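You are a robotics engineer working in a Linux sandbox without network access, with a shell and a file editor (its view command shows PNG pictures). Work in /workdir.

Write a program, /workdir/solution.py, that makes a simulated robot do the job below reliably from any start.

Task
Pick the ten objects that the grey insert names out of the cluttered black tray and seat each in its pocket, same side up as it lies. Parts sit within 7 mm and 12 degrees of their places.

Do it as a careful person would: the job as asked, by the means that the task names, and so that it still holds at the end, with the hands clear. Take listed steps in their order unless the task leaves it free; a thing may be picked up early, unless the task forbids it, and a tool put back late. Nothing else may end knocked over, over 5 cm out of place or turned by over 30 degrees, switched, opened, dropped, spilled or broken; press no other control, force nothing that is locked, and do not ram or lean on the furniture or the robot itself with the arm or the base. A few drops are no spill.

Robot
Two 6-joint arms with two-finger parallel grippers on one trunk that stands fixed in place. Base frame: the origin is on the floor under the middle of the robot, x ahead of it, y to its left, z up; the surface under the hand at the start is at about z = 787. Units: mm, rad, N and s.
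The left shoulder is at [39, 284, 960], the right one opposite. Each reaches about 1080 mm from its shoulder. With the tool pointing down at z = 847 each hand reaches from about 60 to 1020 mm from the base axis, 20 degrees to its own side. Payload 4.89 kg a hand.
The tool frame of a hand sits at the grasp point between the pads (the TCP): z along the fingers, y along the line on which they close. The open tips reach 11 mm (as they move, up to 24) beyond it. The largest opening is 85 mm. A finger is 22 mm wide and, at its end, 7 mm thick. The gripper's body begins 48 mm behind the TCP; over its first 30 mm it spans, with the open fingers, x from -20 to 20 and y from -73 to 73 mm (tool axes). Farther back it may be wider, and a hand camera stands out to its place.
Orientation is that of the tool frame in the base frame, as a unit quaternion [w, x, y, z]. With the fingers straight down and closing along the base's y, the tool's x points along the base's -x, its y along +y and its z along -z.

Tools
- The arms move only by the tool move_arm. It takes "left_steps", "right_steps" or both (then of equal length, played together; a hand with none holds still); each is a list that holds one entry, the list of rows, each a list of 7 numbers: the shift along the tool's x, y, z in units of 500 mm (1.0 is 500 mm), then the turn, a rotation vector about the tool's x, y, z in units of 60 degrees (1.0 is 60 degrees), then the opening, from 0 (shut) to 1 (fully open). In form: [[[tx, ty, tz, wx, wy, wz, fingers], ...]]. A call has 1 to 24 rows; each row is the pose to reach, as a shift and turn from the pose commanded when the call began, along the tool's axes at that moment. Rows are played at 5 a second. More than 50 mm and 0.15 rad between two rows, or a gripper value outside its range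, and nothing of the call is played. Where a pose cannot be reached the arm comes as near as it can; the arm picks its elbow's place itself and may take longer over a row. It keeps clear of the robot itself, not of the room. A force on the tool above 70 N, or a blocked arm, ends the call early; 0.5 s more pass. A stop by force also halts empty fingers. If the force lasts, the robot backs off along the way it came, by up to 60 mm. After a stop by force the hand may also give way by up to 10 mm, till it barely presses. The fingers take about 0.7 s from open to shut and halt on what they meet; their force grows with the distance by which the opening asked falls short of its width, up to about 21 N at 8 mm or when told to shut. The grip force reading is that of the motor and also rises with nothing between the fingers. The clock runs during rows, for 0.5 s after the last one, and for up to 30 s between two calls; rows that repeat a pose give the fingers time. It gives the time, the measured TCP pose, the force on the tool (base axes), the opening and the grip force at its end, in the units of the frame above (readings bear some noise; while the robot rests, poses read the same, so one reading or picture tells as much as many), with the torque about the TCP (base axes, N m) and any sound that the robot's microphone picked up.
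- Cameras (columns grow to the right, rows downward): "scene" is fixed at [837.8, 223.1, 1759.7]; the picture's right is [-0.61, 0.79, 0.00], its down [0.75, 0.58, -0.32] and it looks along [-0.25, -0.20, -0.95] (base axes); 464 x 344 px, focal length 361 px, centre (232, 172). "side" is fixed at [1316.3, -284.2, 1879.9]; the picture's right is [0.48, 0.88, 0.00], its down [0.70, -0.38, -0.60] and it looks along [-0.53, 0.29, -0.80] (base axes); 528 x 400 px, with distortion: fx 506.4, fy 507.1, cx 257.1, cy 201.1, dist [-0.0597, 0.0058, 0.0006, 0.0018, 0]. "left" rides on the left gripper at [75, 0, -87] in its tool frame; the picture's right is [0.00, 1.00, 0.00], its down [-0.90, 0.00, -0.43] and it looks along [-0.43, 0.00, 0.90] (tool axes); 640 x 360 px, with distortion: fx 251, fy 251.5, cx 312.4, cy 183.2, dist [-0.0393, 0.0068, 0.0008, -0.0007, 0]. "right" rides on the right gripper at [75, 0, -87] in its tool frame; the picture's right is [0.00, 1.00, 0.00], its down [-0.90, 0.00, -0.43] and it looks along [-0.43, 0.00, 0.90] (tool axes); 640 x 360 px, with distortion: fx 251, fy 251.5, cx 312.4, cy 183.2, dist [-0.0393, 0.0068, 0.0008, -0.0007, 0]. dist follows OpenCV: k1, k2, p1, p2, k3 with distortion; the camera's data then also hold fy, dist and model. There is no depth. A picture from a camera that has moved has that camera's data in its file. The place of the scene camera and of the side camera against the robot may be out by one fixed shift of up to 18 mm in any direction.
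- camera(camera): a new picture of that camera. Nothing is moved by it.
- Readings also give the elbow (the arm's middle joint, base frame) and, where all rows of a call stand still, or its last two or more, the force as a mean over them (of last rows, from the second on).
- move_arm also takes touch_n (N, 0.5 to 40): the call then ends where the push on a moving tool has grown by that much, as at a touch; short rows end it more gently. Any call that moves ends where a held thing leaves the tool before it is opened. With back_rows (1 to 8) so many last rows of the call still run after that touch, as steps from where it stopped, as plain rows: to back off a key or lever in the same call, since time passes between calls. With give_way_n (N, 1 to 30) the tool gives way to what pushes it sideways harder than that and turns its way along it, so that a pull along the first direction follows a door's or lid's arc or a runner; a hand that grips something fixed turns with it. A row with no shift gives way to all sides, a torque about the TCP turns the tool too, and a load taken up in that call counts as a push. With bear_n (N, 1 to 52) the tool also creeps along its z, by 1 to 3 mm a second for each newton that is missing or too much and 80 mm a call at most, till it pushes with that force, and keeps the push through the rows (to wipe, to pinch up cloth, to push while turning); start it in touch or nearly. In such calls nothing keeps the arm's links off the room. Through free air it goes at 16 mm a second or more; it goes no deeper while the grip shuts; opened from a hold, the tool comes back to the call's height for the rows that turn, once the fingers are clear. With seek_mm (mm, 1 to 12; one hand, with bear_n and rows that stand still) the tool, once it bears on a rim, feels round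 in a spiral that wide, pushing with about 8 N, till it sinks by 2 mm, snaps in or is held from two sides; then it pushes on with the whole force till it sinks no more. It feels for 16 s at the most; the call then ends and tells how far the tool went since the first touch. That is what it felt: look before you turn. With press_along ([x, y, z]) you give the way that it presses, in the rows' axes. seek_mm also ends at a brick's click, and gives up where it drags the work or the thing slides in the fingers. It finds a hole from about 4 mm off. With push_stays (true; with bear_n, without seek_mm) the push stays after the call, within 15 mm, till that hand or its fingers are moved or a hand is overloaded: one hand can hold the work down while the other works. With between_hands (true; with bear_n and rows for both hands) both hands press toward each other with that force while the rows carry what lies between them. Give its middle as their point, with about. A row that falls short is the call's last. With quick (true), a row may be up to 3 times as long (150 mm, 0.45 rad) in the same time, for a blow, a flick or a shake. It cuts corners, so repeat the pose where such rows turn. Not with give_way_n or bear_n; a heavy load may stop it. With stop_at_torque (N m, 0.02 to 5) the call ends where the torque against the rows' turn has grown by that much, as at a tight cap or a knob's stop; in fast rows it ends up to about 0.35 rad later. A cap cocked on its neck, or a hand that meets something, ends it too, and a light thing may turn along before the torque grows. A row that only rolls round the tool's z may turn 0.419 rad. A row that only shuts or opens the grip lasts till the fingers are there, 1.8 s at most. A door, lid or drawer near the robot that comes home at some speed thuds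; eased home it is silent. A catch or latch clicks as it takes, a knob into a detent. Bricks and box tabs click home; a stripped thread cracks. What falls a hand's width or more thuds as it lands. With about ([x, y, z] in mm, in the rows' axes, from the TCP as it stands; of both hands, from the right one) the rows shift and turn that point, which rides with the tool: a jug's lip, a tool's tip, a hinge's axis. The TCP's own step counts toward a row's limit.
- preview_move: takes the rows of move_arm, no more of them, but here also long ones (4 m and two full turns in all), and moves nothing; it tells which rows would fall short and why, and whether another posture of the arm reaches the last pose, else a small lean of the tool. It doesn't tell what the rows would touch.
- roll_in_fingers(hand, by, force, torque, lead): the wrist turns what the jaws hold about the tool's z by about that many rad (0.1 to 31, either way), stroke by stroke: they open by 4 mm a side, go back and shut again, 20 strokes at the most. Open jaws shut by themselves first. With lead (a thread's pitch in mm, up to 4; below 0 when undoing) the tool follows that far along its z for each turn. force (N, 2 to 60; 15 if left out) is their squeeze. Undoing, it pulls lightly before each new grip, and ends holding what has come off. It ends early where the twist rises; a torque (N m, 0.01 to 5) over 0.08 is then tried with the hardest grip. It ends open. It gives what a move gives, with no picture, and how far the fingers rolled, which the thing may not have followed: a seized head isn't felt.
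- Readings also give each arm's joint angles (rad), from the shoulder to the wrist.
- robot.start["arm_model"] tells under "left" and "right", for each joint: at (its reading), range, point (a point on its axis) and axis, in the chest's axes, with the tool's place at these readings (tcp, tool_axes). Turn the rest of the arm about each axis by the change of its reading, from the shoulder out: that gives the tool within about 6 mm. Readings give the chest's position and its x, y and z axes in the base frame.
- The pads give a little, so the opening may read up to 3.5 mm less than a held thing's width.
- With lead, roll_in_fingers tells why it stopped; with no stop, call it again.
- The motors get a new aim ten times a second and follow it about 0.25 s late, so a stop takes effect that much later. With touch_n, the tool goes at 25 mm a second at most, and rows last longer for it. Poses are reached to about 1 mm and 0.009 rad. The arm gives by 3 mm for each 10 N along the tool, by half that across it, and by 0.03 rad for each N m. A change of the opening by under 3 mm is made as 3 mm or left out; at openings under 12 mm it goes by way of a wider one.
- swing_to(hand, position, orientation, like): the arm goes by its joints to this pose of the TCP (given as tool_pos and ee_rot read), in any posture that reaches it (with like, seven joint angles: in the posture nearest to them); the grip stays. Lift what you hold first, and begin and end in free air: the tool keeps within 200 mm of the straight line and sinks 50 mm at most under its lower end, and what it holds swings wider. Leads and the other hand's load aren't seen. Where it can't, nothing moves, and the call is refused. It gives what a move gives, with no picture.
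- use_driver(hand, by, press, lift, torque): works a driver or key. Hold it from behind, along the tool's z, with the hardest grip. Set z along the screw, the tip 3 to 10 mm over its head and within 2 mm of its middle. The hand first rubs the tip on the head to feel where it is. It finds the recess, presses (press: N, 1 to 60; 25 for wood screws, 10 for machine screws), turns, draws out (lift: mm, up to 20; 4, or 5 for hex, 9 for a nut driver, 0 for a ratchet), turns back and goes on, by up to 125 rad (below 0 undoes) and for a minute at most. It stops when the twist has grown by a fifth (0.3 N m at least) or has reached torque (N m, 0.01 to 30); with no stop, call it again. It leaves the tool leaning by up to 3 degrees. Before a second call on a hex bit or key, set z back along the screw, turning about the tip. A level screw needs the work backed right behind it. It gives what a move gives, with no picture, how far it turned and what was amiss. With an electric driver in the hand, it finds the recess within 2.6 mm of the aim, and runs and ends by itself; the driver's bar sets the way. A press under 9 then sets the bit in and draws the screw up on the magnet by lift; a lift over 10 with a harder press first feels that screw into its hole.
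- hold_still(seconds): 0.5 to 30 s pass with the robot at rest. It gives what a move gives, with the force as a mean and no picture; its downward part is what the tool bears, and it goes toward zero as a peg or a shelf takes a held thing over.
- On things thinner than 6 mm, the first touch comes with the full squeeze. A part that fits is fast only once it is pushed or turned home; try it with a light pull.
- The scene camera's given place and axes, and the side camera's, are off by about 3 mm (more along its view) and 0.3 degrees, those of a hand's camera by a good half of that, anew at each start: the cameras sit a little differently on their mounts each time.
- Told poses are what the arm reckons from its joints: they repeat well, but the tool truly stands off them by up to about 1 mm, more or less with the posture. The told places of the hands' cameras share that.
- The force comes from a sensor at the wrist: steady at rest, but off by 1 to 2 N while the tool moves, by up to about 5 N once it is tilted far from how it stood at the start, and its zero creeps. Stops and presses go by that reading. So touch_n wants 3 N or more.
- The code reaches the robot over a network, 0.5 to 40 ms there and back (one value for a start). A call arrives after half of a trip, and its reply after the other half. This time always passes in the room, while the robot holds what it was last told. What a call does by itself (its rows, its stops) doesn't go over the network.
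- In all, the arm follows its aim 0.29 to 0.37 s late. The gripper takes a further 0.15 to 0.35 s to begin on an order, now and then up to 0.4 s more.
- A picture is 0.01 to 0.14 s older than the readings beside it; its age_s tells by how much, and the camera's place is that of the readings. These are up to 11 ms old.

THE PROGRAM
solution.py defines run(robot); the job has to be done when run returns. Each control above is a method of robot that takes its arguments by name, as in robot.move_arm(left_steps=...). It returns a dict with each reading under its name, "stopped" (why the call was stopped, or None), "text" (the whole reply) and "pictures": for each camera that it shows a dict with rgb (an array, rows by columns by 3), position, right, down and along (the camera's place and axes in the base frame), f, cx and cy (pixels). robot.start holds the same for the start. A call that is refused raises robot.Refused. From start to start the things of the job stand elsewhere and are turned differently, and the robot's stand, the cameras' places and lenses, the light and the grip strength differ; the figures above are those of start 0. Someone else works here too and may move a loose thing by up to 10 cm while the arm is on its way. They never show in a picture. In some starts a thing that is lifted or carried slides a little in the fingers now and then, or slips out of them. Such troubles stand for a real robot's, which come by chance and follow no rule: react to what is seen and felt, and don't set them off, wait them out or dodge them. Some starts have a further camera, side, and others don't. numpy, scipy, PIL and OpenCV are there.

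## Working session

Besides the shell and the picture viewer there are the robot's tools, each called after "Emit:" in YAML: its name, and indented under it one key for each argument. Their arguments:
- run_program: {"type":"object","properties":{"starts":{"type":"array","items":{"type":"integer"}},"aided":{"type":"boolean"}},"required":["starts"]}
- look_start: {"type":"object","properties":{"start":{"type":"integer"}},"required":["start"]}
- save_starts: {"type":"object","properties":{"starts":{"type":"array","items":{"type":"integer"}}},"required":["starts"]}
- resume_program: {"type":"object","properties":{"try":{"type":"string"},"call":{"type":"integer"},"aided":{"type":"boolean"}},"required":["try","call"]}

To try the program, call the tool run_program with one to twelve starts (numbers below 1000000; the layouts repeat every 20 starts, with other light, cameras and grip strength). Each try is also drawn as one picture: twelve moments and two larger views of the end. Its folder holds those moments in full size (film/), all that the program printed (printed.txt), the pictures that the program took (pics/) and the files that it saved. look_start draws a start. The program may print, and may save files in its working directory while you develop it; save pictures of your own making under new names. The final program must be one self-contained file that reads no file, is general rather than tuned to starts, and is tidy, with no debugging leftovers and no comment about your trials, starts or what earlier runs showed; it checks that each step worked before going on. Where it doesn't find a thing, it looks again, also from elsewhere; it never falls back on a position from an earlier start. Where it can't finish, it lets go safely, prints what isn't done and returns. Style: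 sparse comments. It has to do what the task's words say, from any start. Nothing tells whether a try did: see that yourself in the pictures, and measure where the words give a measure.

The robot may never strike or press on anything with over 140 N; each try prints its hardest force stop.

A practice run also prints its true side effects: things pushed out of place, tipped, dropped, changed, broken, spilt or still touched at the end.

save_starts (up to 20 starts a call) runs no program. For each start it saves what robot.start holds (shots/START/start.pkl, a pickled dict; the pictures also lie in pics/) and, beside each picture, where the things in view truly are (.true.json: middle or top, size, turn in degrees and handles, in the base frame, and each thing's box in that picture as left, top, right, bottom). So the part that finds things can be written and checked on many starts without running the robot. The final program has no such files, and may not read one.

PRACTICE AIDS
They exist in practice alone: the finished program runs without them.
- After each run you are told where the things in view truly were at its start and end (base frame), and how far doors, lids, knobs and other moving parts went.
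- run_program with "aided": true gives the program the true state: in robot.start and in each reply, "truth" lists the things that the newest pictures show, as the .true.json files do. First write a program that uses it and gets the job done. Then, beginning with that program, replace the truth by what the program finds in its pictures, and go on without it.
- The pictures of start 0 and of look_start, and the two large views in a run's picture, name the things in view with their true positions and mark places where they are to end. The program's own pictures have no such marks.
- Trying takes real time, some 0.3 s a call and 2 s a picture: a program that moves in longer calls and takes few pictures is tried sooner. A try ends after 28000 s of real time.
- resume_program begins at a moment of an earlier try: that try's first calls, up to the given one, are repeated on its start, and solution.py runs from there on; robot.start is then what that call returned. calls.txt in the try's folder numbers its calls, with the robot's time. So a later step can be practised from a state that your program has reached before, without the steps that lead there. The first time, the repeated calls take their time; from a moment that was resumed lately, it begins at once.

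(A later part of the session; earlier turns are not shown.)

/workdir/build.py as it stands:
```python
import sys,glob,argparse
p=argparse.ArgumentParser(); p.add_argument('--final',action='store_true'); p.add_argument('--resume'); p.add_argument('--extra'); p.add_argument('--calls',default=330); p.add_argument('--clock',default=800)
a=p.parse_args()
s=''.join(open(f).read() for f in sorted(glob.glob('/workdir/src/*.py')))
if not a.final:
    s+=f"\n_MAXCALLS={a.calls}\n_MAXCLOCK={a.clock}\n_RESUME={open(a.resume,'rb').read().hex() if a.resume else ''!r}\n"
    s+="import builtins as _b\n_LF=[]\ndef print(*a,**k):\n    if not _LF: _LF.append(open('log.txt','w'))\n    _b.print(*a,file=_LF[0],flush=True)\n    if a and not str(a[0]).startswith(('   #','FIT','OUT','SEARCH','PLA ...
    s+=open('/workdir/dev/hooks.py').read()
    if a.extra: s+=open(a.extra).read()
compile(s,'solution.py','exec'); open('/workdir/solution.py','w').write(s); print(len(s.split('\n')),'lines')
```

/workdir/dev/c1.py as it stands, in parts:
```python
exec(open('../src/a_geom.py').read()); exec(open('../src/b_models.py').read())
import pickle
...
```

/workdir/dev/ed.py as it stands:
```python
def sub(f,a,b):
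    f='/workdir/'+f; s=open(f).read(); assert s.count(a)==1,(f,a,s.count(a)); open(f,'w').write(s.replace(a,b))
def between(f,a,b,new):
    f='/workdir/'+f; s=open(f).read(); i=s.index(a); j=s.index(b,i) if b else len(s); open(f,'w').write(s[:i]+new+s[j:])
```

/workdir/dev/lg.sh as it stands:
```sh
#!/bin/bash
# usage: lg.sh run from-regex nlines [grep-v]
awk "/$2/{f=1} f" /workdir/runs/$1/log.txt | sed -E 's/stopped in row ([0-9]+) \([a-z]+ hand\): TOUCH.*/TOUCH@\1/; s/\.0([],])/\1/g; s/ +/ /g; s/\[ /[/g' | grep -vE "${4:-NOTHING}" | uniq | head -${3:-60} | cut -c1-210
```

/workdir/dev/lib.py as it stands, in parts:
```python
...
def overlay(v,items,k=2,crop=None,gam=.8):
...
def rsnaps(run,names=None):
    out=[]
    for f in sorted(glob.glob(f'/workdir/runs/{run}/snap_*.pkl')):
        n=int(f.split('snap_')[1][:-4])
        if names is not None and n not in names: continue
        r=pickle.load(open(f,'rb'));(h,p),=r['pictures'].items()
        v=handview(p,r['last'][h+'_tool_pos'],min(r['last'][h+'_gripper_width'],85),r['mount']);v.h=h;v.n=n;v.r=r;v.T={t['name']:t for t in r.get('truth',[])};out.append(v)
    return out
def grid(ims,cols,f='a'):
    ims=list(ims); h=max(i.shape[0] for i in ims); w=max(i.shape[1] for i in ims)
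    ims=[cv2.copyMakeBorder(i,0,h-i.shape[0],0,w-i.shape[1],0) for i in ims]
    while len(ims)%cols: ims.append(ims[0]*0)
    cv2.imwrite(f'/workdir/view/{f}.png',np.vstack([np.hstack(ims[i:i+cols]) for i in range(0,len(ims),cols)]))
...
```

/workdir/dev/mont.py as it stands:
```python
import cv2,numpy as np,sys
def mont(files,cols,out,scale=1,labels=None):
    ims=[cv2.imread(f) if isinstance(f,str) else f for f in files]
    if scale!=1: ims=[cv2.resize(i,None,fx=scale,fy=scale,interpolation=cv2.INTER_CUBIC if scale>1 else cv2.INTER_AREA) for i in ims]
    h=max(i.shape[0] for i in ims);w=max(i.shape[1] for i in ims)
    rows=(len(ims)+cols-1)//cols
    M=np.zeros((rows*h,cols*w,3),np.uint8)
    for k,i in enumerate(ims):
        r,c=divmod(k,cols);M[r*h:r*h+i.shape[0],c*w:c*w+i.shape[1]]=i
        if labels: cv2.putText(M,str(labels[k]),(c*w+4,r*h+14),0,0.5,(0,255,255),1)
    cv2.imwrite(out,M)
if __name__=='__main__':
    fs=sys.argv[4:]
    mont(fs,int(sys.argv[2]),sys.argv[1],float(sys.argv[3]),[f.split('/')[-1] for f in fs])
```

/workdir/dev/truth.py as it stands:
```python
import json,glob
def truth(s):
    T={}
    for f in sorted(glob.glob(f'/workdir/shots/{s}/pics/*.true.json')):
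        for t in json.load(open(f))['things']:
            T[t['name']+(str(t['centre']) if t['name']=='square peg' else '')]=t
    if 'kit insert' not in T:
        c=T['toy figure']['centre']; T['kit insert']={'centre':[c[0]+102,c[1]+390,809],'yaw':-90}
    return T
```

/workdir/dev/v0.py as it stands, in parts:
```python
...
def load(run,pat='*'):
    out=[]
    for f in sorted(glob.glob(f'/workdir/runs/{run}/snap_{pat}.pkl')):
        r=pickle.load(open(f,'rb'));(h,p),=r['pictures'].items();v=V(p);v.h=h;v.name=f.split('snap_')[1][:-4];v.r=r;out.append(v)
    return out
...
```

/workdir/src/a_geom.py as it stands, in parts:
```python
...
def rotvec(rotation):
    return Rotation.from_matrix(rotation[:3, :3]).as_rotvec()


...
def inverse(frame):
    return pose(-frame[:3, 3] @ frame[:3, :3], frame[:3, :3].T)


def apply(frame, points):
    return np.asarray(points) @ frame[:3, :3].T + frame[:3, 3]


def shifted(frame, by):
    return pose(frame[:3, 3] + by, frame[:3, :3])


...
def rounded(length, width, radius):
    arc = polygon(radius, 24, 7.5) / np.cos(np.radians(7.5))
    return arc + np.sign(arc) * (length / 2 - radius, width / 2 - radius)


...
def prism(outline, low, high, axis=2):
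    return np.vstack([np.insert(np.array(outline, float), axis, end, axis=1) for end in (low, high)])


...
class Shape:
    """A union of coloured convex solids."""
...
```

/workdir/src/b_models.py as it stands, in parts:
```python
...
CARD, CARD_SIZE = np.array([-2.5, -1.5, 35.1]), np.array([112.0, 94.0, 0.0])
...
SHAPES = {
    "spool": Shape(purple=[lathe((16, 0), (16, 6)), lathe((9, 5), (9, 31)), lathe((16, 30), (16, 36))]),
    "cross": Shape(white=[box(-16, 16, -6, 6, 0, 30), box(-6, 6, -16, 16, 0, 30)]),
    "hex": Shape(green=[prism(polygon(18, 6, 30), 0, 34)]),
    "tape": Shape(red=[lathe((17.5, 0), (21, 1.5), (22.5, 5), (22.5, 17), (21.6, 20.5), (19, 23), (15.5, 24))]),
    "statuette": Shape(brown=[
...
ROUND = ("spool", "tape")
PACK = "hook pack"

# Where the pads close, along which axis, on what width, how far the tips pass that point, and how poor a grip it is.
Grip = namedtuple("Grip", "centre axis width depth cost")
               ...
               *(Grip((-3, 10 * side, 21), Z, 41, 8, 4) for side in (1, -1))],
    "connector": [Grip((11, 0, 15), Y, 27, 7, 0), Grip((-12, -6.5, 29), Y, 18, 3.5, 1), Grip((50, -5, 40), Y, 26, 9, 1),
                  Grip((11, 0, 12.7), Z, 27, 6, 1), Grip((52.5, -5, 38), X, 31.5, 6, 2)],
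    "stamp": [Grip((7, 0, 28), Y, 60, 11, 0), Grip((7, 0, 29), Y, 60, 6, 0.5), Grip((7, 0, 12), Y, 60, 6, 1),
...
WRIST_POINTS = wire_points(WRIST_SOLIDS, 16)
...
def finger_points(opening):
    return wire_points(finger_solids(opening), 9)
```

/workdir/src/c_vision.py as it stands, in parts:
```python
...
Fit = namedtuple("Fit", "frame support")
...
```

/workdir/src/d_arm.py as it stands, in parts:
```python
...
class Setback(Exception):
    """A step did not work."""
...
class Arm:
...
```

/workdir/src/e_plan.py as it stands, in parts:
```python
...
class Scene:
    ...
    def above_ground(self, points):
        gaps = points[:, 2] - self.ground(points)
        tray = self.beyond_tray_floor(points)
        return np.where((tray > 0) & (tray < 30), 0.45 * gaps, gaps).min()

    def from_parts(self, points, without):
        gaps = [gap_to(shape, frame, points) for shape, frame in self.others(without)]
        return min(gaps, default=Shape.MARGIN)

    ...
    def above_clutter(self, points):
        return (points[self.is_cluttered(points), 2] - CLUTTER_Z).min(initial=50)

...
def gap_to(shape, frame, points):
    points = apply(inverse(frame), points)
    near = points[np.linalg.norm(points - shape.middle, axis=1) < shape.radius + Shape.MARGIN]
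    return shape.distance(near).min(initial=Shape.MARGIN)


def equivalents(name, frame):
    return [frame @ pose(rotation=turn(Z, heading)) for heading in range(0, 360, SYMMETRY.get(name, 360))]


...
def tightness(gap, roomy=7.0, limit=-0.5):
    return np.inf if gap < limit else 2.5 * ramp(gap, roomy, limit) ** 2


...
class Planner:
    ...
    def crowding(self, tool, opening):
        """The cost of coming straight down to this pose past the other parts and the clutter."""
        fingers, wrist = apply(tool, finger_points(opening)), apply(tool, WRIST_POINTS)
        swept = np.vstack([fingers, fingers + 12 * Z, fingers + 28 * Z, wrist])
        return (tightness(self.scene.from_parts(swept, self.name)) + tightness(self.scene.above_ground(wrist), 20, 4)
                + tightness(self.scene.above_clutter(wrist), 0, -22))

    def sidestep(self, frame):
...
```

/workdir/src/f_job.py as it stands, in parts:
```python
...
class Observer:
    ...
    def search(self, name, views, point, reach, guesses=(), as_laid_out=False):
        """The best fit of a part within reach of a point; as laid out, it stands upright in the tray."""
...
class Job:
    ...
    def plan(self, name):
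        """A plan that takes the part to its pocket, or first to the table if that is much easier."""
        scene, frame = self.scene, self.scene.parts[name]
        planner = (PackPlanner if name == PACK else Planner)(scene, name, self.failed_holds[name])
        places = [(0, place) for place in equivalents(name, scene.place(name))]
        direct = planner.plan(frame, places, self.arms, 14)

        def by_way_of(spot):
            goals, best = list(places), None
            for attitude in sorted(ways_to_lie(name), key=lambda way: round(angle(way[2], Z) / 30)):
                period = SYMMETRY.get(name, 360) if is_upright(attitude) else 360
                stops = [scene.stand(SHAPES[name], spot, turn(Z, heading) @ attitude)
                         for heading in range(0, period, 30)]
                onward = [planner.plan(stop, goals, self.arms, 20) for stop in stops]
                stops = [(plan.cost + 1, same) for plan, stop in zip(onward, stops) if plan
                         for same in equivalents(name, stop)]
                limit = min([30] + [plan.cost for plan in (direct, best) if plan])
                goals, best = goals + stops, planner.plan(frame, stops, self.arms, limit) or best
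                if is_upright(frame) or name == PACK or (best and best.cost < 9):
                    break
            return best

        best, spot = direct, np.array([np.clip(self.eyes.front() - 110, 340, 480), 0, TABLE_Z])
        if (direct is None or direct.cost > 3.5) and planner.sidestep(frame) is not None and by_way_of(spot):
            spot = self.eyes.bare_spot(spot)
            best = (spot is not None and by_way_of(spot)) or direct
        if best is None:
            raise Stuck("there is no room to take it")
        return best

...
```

View /workdir/view/a.png

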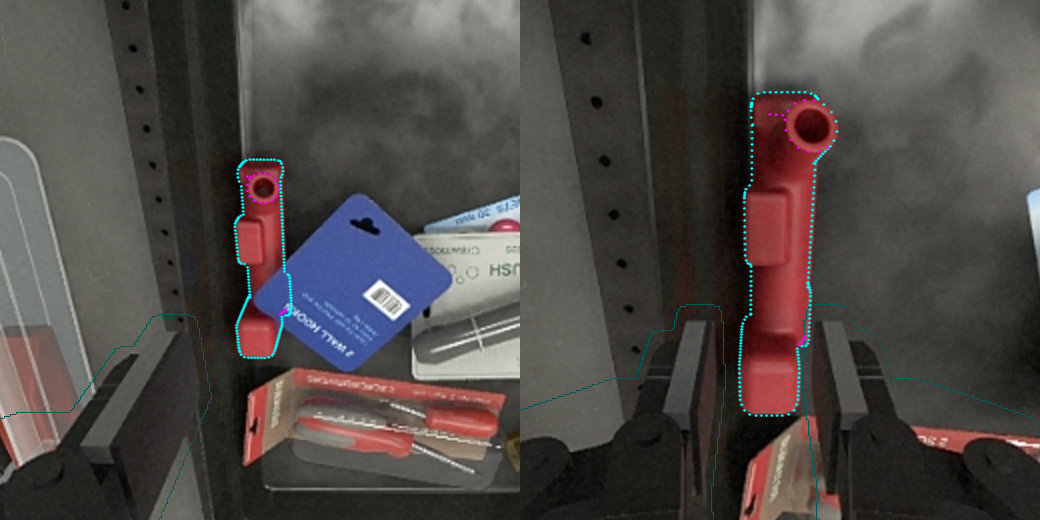

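```bash
cd /workdir/dev && python - <<'E'
from ed import *
sub('src/b_models.py','Y, 18, 3.5, 1)','Y, 18, 3.5, 3)')
sub('src/b_models.py','X, 31.5, 6, 2)','X, 31.5, 6, 2.5)')
sub('src/b_models.py','''PACK = "hook pack"
''','''PACK = "hook pack"
UNDER_CARD = Shape(clear=[prism(rounded(*CARD_SIZE[:2], 9), -CARD[2], 0.9) + CARD])
''')
sub('src/e_plan.py','''        return (tightness(self.scene.from_parts(swept, self.name)) + tightness(self.scene.above_ground(wrist), 20, 4)
                + tightness(self.scene.above_clutter(wrist), 0, -22))
''','''        gap = scene.from_parts(swept, self.name)
        if self.name != PACK and PACK in scene.parts:
            gap = min(gap, gap_to(UNDER_CARD, scene.parts[PACK], fingers))
        return (tightness(gap) + tightness(scene.above_ground(wrist), 20, 4)
                + tightness(scene.above_clutter(wrist), 0, -22))
''')
sub('src/e_plan.py','''        fingers, wrist = apply(tool, finger_points(opening)), apply(tool, WRIST_POINTS)
''','''        scene, fingers, wrist = self.scene, apply(tool, finger_points(opening)), apply(tool, WRIST_POINTS)
''')
sub('src/f_job.py','''        places = [(0, place) for place in equivalents(name, scene.place(name))]
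''','''        # Where it is no trouble, a round part keeps its heading.
        places = [(1.5 * (name in ROUND and turned > 0), place)
                  for turned, place in enumerate(equivalents(name, scene.place(name)))]
''')
E
cat > x5.py <<'E'
_rng=np.random.default_rng(); _done=set(); _move=Arm.move
def move(self,*W,**k):
    f=_sys._getframe(1)
    if f.f_code.co_name=='hover' and len(W)>3 and f.f_locals['name'] not in _done:
        n=f.f_locals['name']; _done.add(n)
        if _rng.random()<(0.8 if n==PACK else 0.4):
            ps=[self.tool]
            for w in W: ps+=self.between(ps[-1],w,45)
            ps=ps[1:]; j=int(_rng.integers(0,min(len(ps)-1,19))); o=inverse(self.tool)
            rows=[np.r_[s[:3,3]/500,rotvec(s)/np.radians(60),0 if i<j else min(1,(self.width+25)/85)].tolist() for i,s in enumerate(o@p for p in (ps+ps[-1:]*5)[:j+5])]
            self.link.move(**{self.side+'_steps':[rows]}); self.opening=self.width
            _move(self,shifted(self.tool,60*Z))
            raise Setback(f'DROP {j}/{len(ps)}')
    return _move(self,*W,**k)
Arm.move=move
E
python p1.py 2 7 | grep -E 'tape|conn'; cd ..; python build.py --extra dev/x5.py --calls 700 --clock 2000
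```

```text
tape        2.0 right grip1 tilt 0>0 yaw -30>-30 op 60 side [-17.   7.] gnd 12.2 3.0s STAGE up [0. 0. 1.]
tape        0.1 left  grip0 tilt 0>0 yaw -15>-15 op 60 side [0. 0.] gnd 12.2 0.1s 
connector   6.0 right grip2 tilt 8>8 yaw 0>0 op 34 side [0. 0.] gnd -1.5 0.5s STAGE up [0. 0. 1.]
connector   0.4 left  grip0 tilt 0>0 yaw 0>0 op 42 side [0. 0.] gnd 10.4 0.0s 
tape        2.8 left  grip1 tilt 16>16 yaw -30>-30 op 60 side [-17.   7.] gnd 9.2 0.9s 
connector   4.4 right grip4 tilt 0>0 yaw 90>90 op 46 side [0. 0.] gnd 12.9 0.5s STAGE up [0. 0. 1.]
connector   0.4 left  grip0 tilt 0>0 yaw 0>0 op 42 side [0. 0.] gnd 10.4 0.0s 
1952 lines
```

Emit:
run_program:
  starts: [100,102,103,104,105,110]
  aided: true

```text
start 100: the program ran to its end; ended at 457 s after 218 calls; force stops 0; side effects: none; picture: runs/018_start100/film.png
truly, at the start (base frame, mm): toy figure middle [688.0, -70.0, 824.0], turned -93.0 degrees; printed step block middle [667.0, -150.0, 840.0], turned -94.0 degrees; wall hook pack middle [790.0, -156.0, 821.0], turned -119.0 degrees; pipe connector middle [787.0, -225.0, 828.0], turned -90.0 degrees; self-inking stamp middle [661.0, -201.0, 821.0], turned 89.0 degrees; round tape measure middle [738.0, -114.0, 815.0], turned -90.0 degrees; hex prism middle [667.0, 81.0, 820.0], turned 0.0 degrees; spool middle [667.0, 18.0, 821.0], turned -90.0 degrees; cross block middle [626.0, 50.0, 818.0], turned -90.0 degrees; printed statuette middle [853.0, 89.0, 846.0], turned -90.0 degrees; kit insert middle [790.0, 320.0, 809.0], turned -90.0 degrees; square peg middle [530.0, 452.0, 822.0], turned -78.0 degrees; stamp grip middle [675.0, -202.0, 820.0], slid to -0.0 (shut 0.0, open 11.0); square peg middle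 [455.0, 456.0, 822.0], turned -84.0 degrees; square peg middle [380.0, 460.0, 822.0], turned -90.0 degrees; felt sample tile middle [662.0, 609.0, 791.0], turned -84.0 degrees
truly, at the end (base frame, mm): toy figure middle [678.0, 247.0, 827.0], turned -90.0 degrees; printed step block middle [660.0, 360.0, 843.0], turned -90.0 degrees; wall hook pack middle [826.0, 408.0, 824.0], turned -90.0 degrees; pipe connector middle [678.0, 431.0, 831.0], turned -91.0 degrees; self-inking stamp middle [820.0, 222.0, 824.0], turned 90.0 degrees; round tape measure middle [795.0, 311.0, 818.0], turned -45.0 degrees; hex prism middle [870.0, 312.0, 823.0], turned -30.0 degrees; spool middle [939.0, 411.0, 824.0], turned -90.0 degrees; cross block middle [940.0, 330.0, 821.0], turned -90.0 degrees; printed statuette middle [940.0, 222.0, 849.0], turned -90.0 degrees; square peg middle [380.0, 460.0, 822.0], turned -90.0 degrees; square peg middle [455.0, 456.0, 822.0], turned -84.0 degrees; square peg middle [530.0, 452.0, 822.0], turned -78.0 degrees; trial card middle [450.0, 750.0, 788.0], turned -93.0 degrees; trial card middle [550.0, 750.0, 788.0], turned -86.0 degrees; felt sample tile middle [662.0, 609.0, 791.0], turned -84.0 degrees
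truly, parts that move: stamp grip slides from 0 (shut) to 11 (open) mm: -0 at the start, -0 to -0 on the way, -0 at the end
spool: DROP 4/15
statuette: DROP 4/6
stamp: the fingers did not get round it
tape: DROP 4/14
connector: DROP 10/13
All ten parts are seated.
real 617s calls 218

start 102: the program ran to its end; ended at 623 s after 292 calls; force stops 0; side effects: none; picture: runs/018_start102/film.png
truly, at the start (base frame, mm): toy figure middle [788.0, -120.0, 824.0], turned -93.0 degrees; printed step block middle [767.0, -200.0, 840.0], turned -94.0 degrees; wall hook pack middle [890.0, -206.0, 821.0], turned -119.0 degrees; pipe connector middle [887.0, -275.0, 828.0], turned -90.0 degrees; self-inking stamp middle [761.0, -251.0, 821.0], turned 89.0 degrees; round tape measure middle [838.0, -164.0, 815.0], turned -90.0 degrees; hex prism middle [767.0, 31.0, 820.0], turned 0.0 degrees; spool middle [767.0, -32.0, 821.0], turned -90.0 degrees; cross block middle [726.0, 0.0, 818.0], turned -90.0 degrees; printed statuette middle [953.0, 39.0, 846.0], turned -90.0 degrees; square peg middle [555.0, 406.0, 822.0], turned -84.0 degrees; square peg middle [480.0, 410.0, 822.0], turned -90.0 degrees; square peg middle [630.0, 402.0, 822.0], turned -78.0 degrees; stamp grip middle [775.0, -252.0, 820.0], slid to -0.0 (shut 0.0, open 11.0); kit insert middle [890.0, 270.0, 809.0], turned -90.0 degrees
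truly, at the end (base frame, mm): toy figure middle [778.0, 198.0, 827.0], turned -91.0 degrees; printed step block middle [760.0, 310.0, 843.0], turned -89.0 degrees; wall hook pack middle [840.0, 235.0, 837.0], turned -105.0 degrees; pipe connector middle [778.0, 380.0, 831.0], turned -91.0 degrees; self-inking stamp middle [920.0, 172.0, 824.0], turned 90.0 degrees; round tape measure middle [895.0, 264.0, 818.0], turned -90.0 degrees; hex prism middle [970.0, 261.0, 823.0], turned -30.0 degrees; spool middle [1040.0, 361.0, 824.0], turned -90.0 degrees; cross block middle [1040.0, 279.0, 821.0], turned -90.0 degrees; printed statuette middle [1039.0, 172.0, 849.0], turned -90.0 degrees; square peg middle [480.0, 410.0, 822.0], turned -90.0 degrees; square peg middle [555.0, 406.0, 822.0], turned -84.0 degrees; trial card middle [550.0, 700.0, 788.0], turned -93.0 degrees; square peg middle [630.0, 402.0, 822.0], turned -78.0 degrees; trial card middle [650.0, 700.0, 788.0], turned -86.0 degrees
truly, parts that move: stamp grip slides from 0 (shut) to 11 (open) mm: -0 at the start, -0 to -0 on the way, -0 at the end
cross: DROP 9/15
statuette: DROP 1/6
step block: DROP 11/15
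figure: a move was refused: 1.0011764705882353 is not a number from 0 to 1
hook pack: DROP 12/18
hook pack: there is no room to take it
hook pack: there is no room to take it
hook pack: there is no room to take it
Not seated: hook pack
real 807s calls 291

start 103: the program ran to its end; ended at 1133 s after 578 calls; force stops 0; side effects: none; picture: runs/018_start103/film.png
truly, at the start (base frame, mm): toy figure middle [588.0, -219.0, 824.0], turned -93.0 degrees; printed step block middle [567.0, -300.0, 840.0], turned -94.0 degrees; wall hook pack middle [690.0, -306.0, 821.0], turned -119.0 degrees; pipe connector middle [687.0, -375.0, 828.0], turned -90.0 degrees; self-inking stamp middle [561.0, -351.0, 821.0], turned 89.0 degrees; round tape measure middle [638.0, -264.0, 815.0], turned -90.0 degrees; hex prism middle [567.0, -69.0, 820.0], turned 0.0 degrees; spool middle [567.0, -132.0, 821.0], turned -90.0 degrees; cross block middle [526.0, -100.0, 818.0], turned -90.0 degrees; printed statuette middle [753.0, -61.0, 846.0], turned -90.0 degrees; stamp grip middle [576.0, -351.0, 820.0], slid to -0.0 (shut 0.0, open 11.0); kit insert middle [690.0, 170.0, 809.0], turned -90.0 degrees; square peg middle [430.0, 302.0, 822.0], turned -78.0 degrees; square peg middle [355.0, 306.0, 822.0], turned -84.0 degrees; teether pack middle [783.0, -684.0, 835.0], turned -68.0 degrees; printed ramp middle [838.0, -582.0, 815.0], turned -87.0 degrees
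truly, at the end (base frame, mm): toy figure middle [328.0, -53.0, 808.0], turned -96.0 degrees; printed step block middle [552.0, 104.0, 825.0], turned 8.0 degrees; wall hook pack middle [588.0, -252.0, 821.0], turned -120.0 degrees; pipe connector middle [579.0, 282.0, 831.0], turned -91.0 degrees; self-inking stamp middle [721.0, 72.0, 824.0], turned 90.0 degrees; round tape measure middle [693.0, 163.0, 818.0], turned 158.0 degrees; hex prism middle [770.0, 161.0, 823.0], turned 30.0 degrees; spool middle [840.0, 262.0, 824.0], turned -100.0 degrees; cross block middle [840.0, 179.0, 821.0], turned 0.0 degrees; printed statuette middle [840.0, 72.0, 849.0], turned -90.0 degrees; trial card middle [350.0, 600.0, 788.0], turned -93.0 degrees; trial card middle [450.0, 600.0, 788.0], turned -86.0 degrees; aluminium sample tile middle [566.0, 537.0, 791.0], turned -89.0 degrees; felt sample tile middle [562.0, 459.0, 791.0], turned -84.0 degrees; acrylic sample tile middle [570.0, 615.0, 791.0], turned -94.0 degrees; square peg middle [355.0, 306.0, 822.0], turned -84.0 degrees
truly, parts that move: stamp grip slides from 0 (shut) to 11 (open) mm: -0 at the start, -0 to -0 on the way, -0 at the end
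spool: DROP 12/15
cross: DROP 1/15
statuette: DROP 4/6
hex: DROP 5/12
step block: DROP 9/15
step block: there is no room to take it
figure: a move was refused: 1.0035294117647058 is not a number from 0 to 1
figure: stopped in row 5 (left hand): the held thing left the tool; the commanded pose is now the measured one
figure: the fingers did not get round it
tape: DROP 4/14
hook pack: DROP 1/18
hook pack: there is no room to take it
step block: there is no room to take it
figure: the insert is out of sight
figure: the insert is out of sight
figure: the insert is out of sight
hook pack: there is no room to take it
step block: there is no room to take it
figure: the insert is out of sight
figure: the insert is out of sight
figure: the insert is out of sight
hook pack: there is no room to take it
Not seated: step block, figure, hook pack
real 1527s calls 577

start 104: the program ran to its end; ended at 744 s after 326 calls; force stops 0; side effects: none; picture: runs/018_start104/film.png
truly, at the start (base frame, mm): toy figure middle [738.0, -220.0, 824.0], turned -93.0 degrees; printed step block middle [717.0, -300.0, 840.0], turned -94.0 degrees; wall hook pack middle [840.0, -306.0, 821.0], turned -119.0 degrees; pipe connector middle [837.0, -375.0, 828.0], turned -90.0 degrees; self-inking stamp middle [711.0, -351.0, 821.0], turned 89.0 degrees; round tape measure middle [788.0, -264.0, 815.0], turned -90.0 degrees; hex prism middle [717.0, -69.0, 820.0], turned 0.0 degrees; spool middle [717.0, -132.0, 821.0], turned -90.0 degrees; cross block middle [676.0, -100.0, 818.0], turned -90.0 degrees; printed statuette middle [903.0, -61.0, 846.0], turned -90.0 degrees; square peg middle [505.0, 306.0, 822.0], turned -84.0 degrees; square peg middle [580.0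, 302.0, 822.0], turned -78.0 degrees; square peg middle [430.0, 310.0, 822.0], turned -90.0 degrees; stamp grip middle [725.0, -352.0, 820.0], slid to -0.0 (shut 0.0, open 11.0); kit insert middle [840.0, 170.0, 809.0], turned -90.0 degrees
truly, at the end (base frame, mm): toy figure middle [729.0, 99.0, 827.0], turned -90.0 degrees; printed step block middle [709.0, 209.0, 843.0], turned -90.0 degrees; wall hook pack middle [718.0, -249.0, 821.0], turned -107.0 degrees; pipe connector middle [729.0, 281.0, 831.0], turned -91.0 degrees; self-inking stamp middle [870.0, 71.0, 824.0], turned 90.0 degrees; round tape measure middle [846.0, 163.0, 818.0], turned -90.0 degrees; hex prism middle [921.0, 162.0, 823.0], turned -30.0 degrees; spool middle [989.0, 261.0, 824.0], turned 128.0 degrees; cross block middle [991.0, 180.0, 821.0], turned 90.0 degrees; printed statuette middle [989.0, 72.0, 849.0], turned -90.0 degrees; trial card middle [500.0, 600.0, 788.0], turned -93.0 degrees; square peg middle [430.0, 310.0, 822.0], turned -90.0 degrees; trial card middle [600.0, 600.0, 788.0], turned -86.0 degrees; square peg middle [505.0, 306.0, 822.0], turned -84.0 degrees; square peg middle [580.0, 302.0, 822.0], turned -78.0 degrees
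truly, parts that move: stamp grip slides from 0 (shut) to 11 (open) mm: -0 at the start, -0 to -0 on the way, -0 at the end
spool: DROP 9/15
cross: DROP 6/15
statuette: DROP 1/6
stamp: the fingers did not get round it
hook pack: DROP 1/18
hook pack: there is no room to take it
connector: DROP 4/21
hook pack: there is no room to take it
hook pack: there is no room to take it
Not seated: hook pack
real 863s calls 326

start 105: the program ran to its end; ended at 647 s after 293 calls; force stops 0; side effects: none; picture: runs/018_start105/film.png
truly, at the start (base frame, mm): toy figure middle [795.0, -23.0, 824.0], turned -92.0 degrees; printed step block middle [774.0, -104.0, 840.0], turned -93.0 degrees; wall hook pack middle [898.0, -109.0, 821.0], turned -118.0 degrees; pipe connector middle [895.0, -177.0, 828.0], turned -90.0 degrees; self-inking stamp middle [769.0, -155.0, 821.0], turned 90.0 degrees; round tape measure middle [845.0, -67.0, 815.0], turned -89.0 degrees; hex prism middle [771.0, 127.0, 820.0], turned 1.0 degrees; spool middle [772.0, 64.0, 821.0], turned -89.0 degrees; cross block middle [731.0, 96.0, 818.0], turned -89.0 degrees; printed statuette middle [957.0, 137.0, 846.0], turned -89.0 degrees; stamp grip middle [783.0, -155.0, 820.0], slid to -0.0 (shut 0.0, open 11.0); square peg middle [555.0, 506.0, 822.0], turned -84.0 degrees; square peg middle [480.0, 510.0, 822.0], turned -90.0 degrees; square peg middle [630.0, 502.0, 822.0], turned -78.0 degrees
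truly, at the end (base frame, mm): toy figure middle [778.0, 298.0, 827.0], turned -90.0 degrees; printed step block middle [760.0, 410.0, 843.0], turned -90.0 degrees; wall hook pack middle [830.0, 260.0, 842.0], turned -92.0 degrees; pipe connector middle [778.0, 479.0, 831.0], turned -90.0 degrees; self-inking stamp middle [920.0, 272.0, 824.0], turned 90.0 degrees; round tape measure middle [898.0, 361.0, 818.0], turned -91.0 degrees; hex prism middle [969.0, 362.0, 823.0], turned -97.0 degrees; spool middle [1040.0, 461.0, 824.0], turned -89.0 degrees; cross block middle [1040.0, 379.0, 821.0], turned -90.0 degrees; printed statuette middle [1039.0, 272.0, 849.0], turned -90.0 degrees; square peg middle [480.0, 510.0, 822.0], turned -90.0 degrees; square peg middle [555.0, 506.0, 822.0], turned -84.0 degrees; square peg middle [630.0, 502.0, 822.0], turned -78.0 degrees; trial card middle [550.0, 800.0, 788.0], turned -93.0 degrees
truly, parts that move: stamp grip slides from 0 (shut) to 11 (open) mm: -0 at the start, -0 to -0 on the way, -0 at the end
statuette: DROP 2/5
hex: the fingers did not get round it
hex: DROP 2/12
figure: DROP 7/10
hook pack: DROP 11/18
hook pack: there is no room to take it
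connector: DROP 1/14
hook pack: there is no room to take it
hook pack: there is no room to take it
Not seated: hook pack
real 807s calls 293

start 110: the program ran to its end; ended at 450 s after 196 calls; force stops 0; side effects: none; picture: runs/018_start110/film.png
truly, at the start (base frame, mm): toy figure middle [638.0, -220.0, 824.0], turned -93.0 degrees; printed step block middle [617.0, -300.0, 840.0], turned -94.0 degrees; wall hook pack middle [740.0, -306.0, 821.0], turned -119.0 degrees; pipe connector middle [737.0, -375.0, 828.0], turned -90.0 degrees; self-inking stamp middle [611.0, -351.0, 821.0], turned 89.0 degrees; round tape measure middle [688.0, -264.0, 815.0], turned -90.0 degrees; hex prism middle [617.0, -69.0, 820.0], turned 0.0 degrees; spool middle [617.0, -132.0, 821.0], turned -90.0 degrees; cross block middle [576.0, -100.0, 818.0], turned -90.0 degrees; printed statuette middle [803.0, -61.0, 846.0], turned -90.0 degrees; stamp grip middle [625.0, -352.0, 820.0], slid to -0.0 (shut 0.0, open 11.0); square peg middle [480.0, 302.0, 822.0], turned -78.0 degrees; square peg middle [405.0, 306.0, 822.0], turned -84.0 degrees; picking tray middle [769.0, -214.0, 831.0], turned -90.0 degrees; square peg middle [330.0, 310.0, 822.0], turned -90.0 degrees; dish brush middle [751.0, -153.0, 841.0], turned -71.0 degrees
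truly, at the end (base frame, mm): toy figure middle [627.0, 99.0, 827.0], turned -90.0 degrees; printed step block middle [610.0, 209.0, 843.0], turned -90.0 degrees; wall hook pack middle [776.0, 259.0, 824.0], turned -90.0 degrees; pipe connector middle [628.0, 281.0, 831.0], turned -90.0 degrees; self-inking stamp middle [770.0, 72.0, 824.0], turned 90.0 degrees; round tape measure middle [745.0, 162.0, 818.0], turned -90.0 degrees; hex prism middle [821.0, 162.0, 823.0], turned 30.0 degrees; spool middle [889.0, 262.0, 824.0], turned -90.0 degrees; cross block middle [892.0, 180.0, 821.0], turned -91.0 degrees; printed statuette middle [889.0, 72.0, 849.0], turned -90.0 degrees; trial card middle [400.0, 600.0, 788.0], turned -93.0 degrees; trial card middle [500.0, 600.0, 788.0], turned -86.0 degrees; square peg middle [405.0, 306.0, 822.0], turned -84.0 degrees; square peg middle [330.0, 310.0, 822.0], turned -90.0 degrees; square peg middle [480.0, 302.0, 822.0], turned -78.0 degrees; aluminium sample tile middle [616.0, 537.0, 791.0], turned -89.0 degrees
truly, parts that move: stamp grip slides from 0 (shut) to 11 (open) mm: -0 at the start, -0 to -0 on the way, -0 at the end
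stamp: DROP 14/16
figure: a move was refused: 1.0011764705882353 is not a number from 0 to 1
All ten parts are seated.
real 612s calls 195
```

```bash
cd /workdir; dev/lg.sh 018_start103 'step block: DROP' 8 'look|park' | cut -c1-190;  grep -B7 -m1 'out of sight' runs/018_start103/log.txt | cut -c1-150; cd dev; cat > w4.py <<'E'
from lib import *
import re
ims=[]; out=[]
for d in sorted(glob.glob('../runs/'+sys.argv[1])):
    run=os.path.basename(d); L=open(d+'/log.txt').read().split('\n'); seen=set()
    for i,l in enumerate(L):
        m=re.match(r'(.*): (there is no room|it was not found)',l)
        if m and m[1] not in seen:
            n=m[1]; seen.add(n); s=[x for x in L[:i] if re.match(r'(SEARCH|FIT \w+) '+n,x)][-1]; vs=eval(re.search(r'v(\[.*?\])',s)[1]); V=rsnaps(run,vs)
            f=[x for x in pickle.load(open(d+'/fits.pkl','rb')) if x[1]==n and x[2]==vs][-1]; st=V[-1].r['state']
            ims.append(overlay(V[-1],[(SHAPES[n],f[4])],k=2,crop=90)); out.append((run,n,st['insert'],st['tray'],st['parts'],Fit(f[4],f[5]),None))
grid(ims,3); pickle.dump(out,open('stuck_'+sys.argv[1][:3]+'.pkl','wb'))
E
python w4.py '018_*'
```

```text
step block: DROP 9/15
SEARCH step block v[167, 169] s0.78 [551.4 74. 825.1 -77.3 18.3 21.6] 1.4s TRUE [552, 111, 834] yaw -24.0 tilt 77 z [789, 878]
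step block: there is no room to take it
=== step block NOT SEATED
=== stamp call 169 real 494s
PLAN stamp cost 1.7 right grip(7, 0, 29) tilt 0 yaw -1 op 68 side [0. 0. 0.] goal [721.8 71.7 806. 0. -0. -0. ]
 #170 361s r travel<approach n13 [569.1, -351.5, 936.1] w68.0 g0.1 F[-0.1, 0.3, 0.6] 
FIT approach stamp v[171] s0.89 at [567.4 -351.1 821. ] [0. 0. -0.9] d[0.3 -0.1 0. -0. -0. -0.2] TRUE [561, -351, 821] yaw 89.0 tilt 92 z [802, 840]
OUT insert s0.03 [449.5 151.  819.    0.    0.  172.4]
OUT insert s0.00 [449.5 151.  819.    0.    0.  172.4]
   #357 735s l set_opening<put_back n3 [627.0, 97.6, 992.3] w31.9 g33.3 F[-0.6, 1.6, 0.1] 
   #358 738s l put_back<transfer n10 [395.7, -64.4, 924.8] w31.9 g33.2 F[-0.6, 1.8, 1.3] 
   #359 743s l feel<put_back n21 [395.9, -64.7, 822.9] w31.9 g32.8 F[0.0, 1.5, 1.5] 
   #360 744s l set_opening<let_go n3 [395.8, -64.7, 822.9] w42.4 g0.0 F[-0.2, 1.4, 1.9] 
   #361 746s l let_go<put_back n7 [395.5, -64.5, 934.3] w42.4 g0.0 F[-0.7, 1.1, 0.8] 
figure: the insert is out of sight
```

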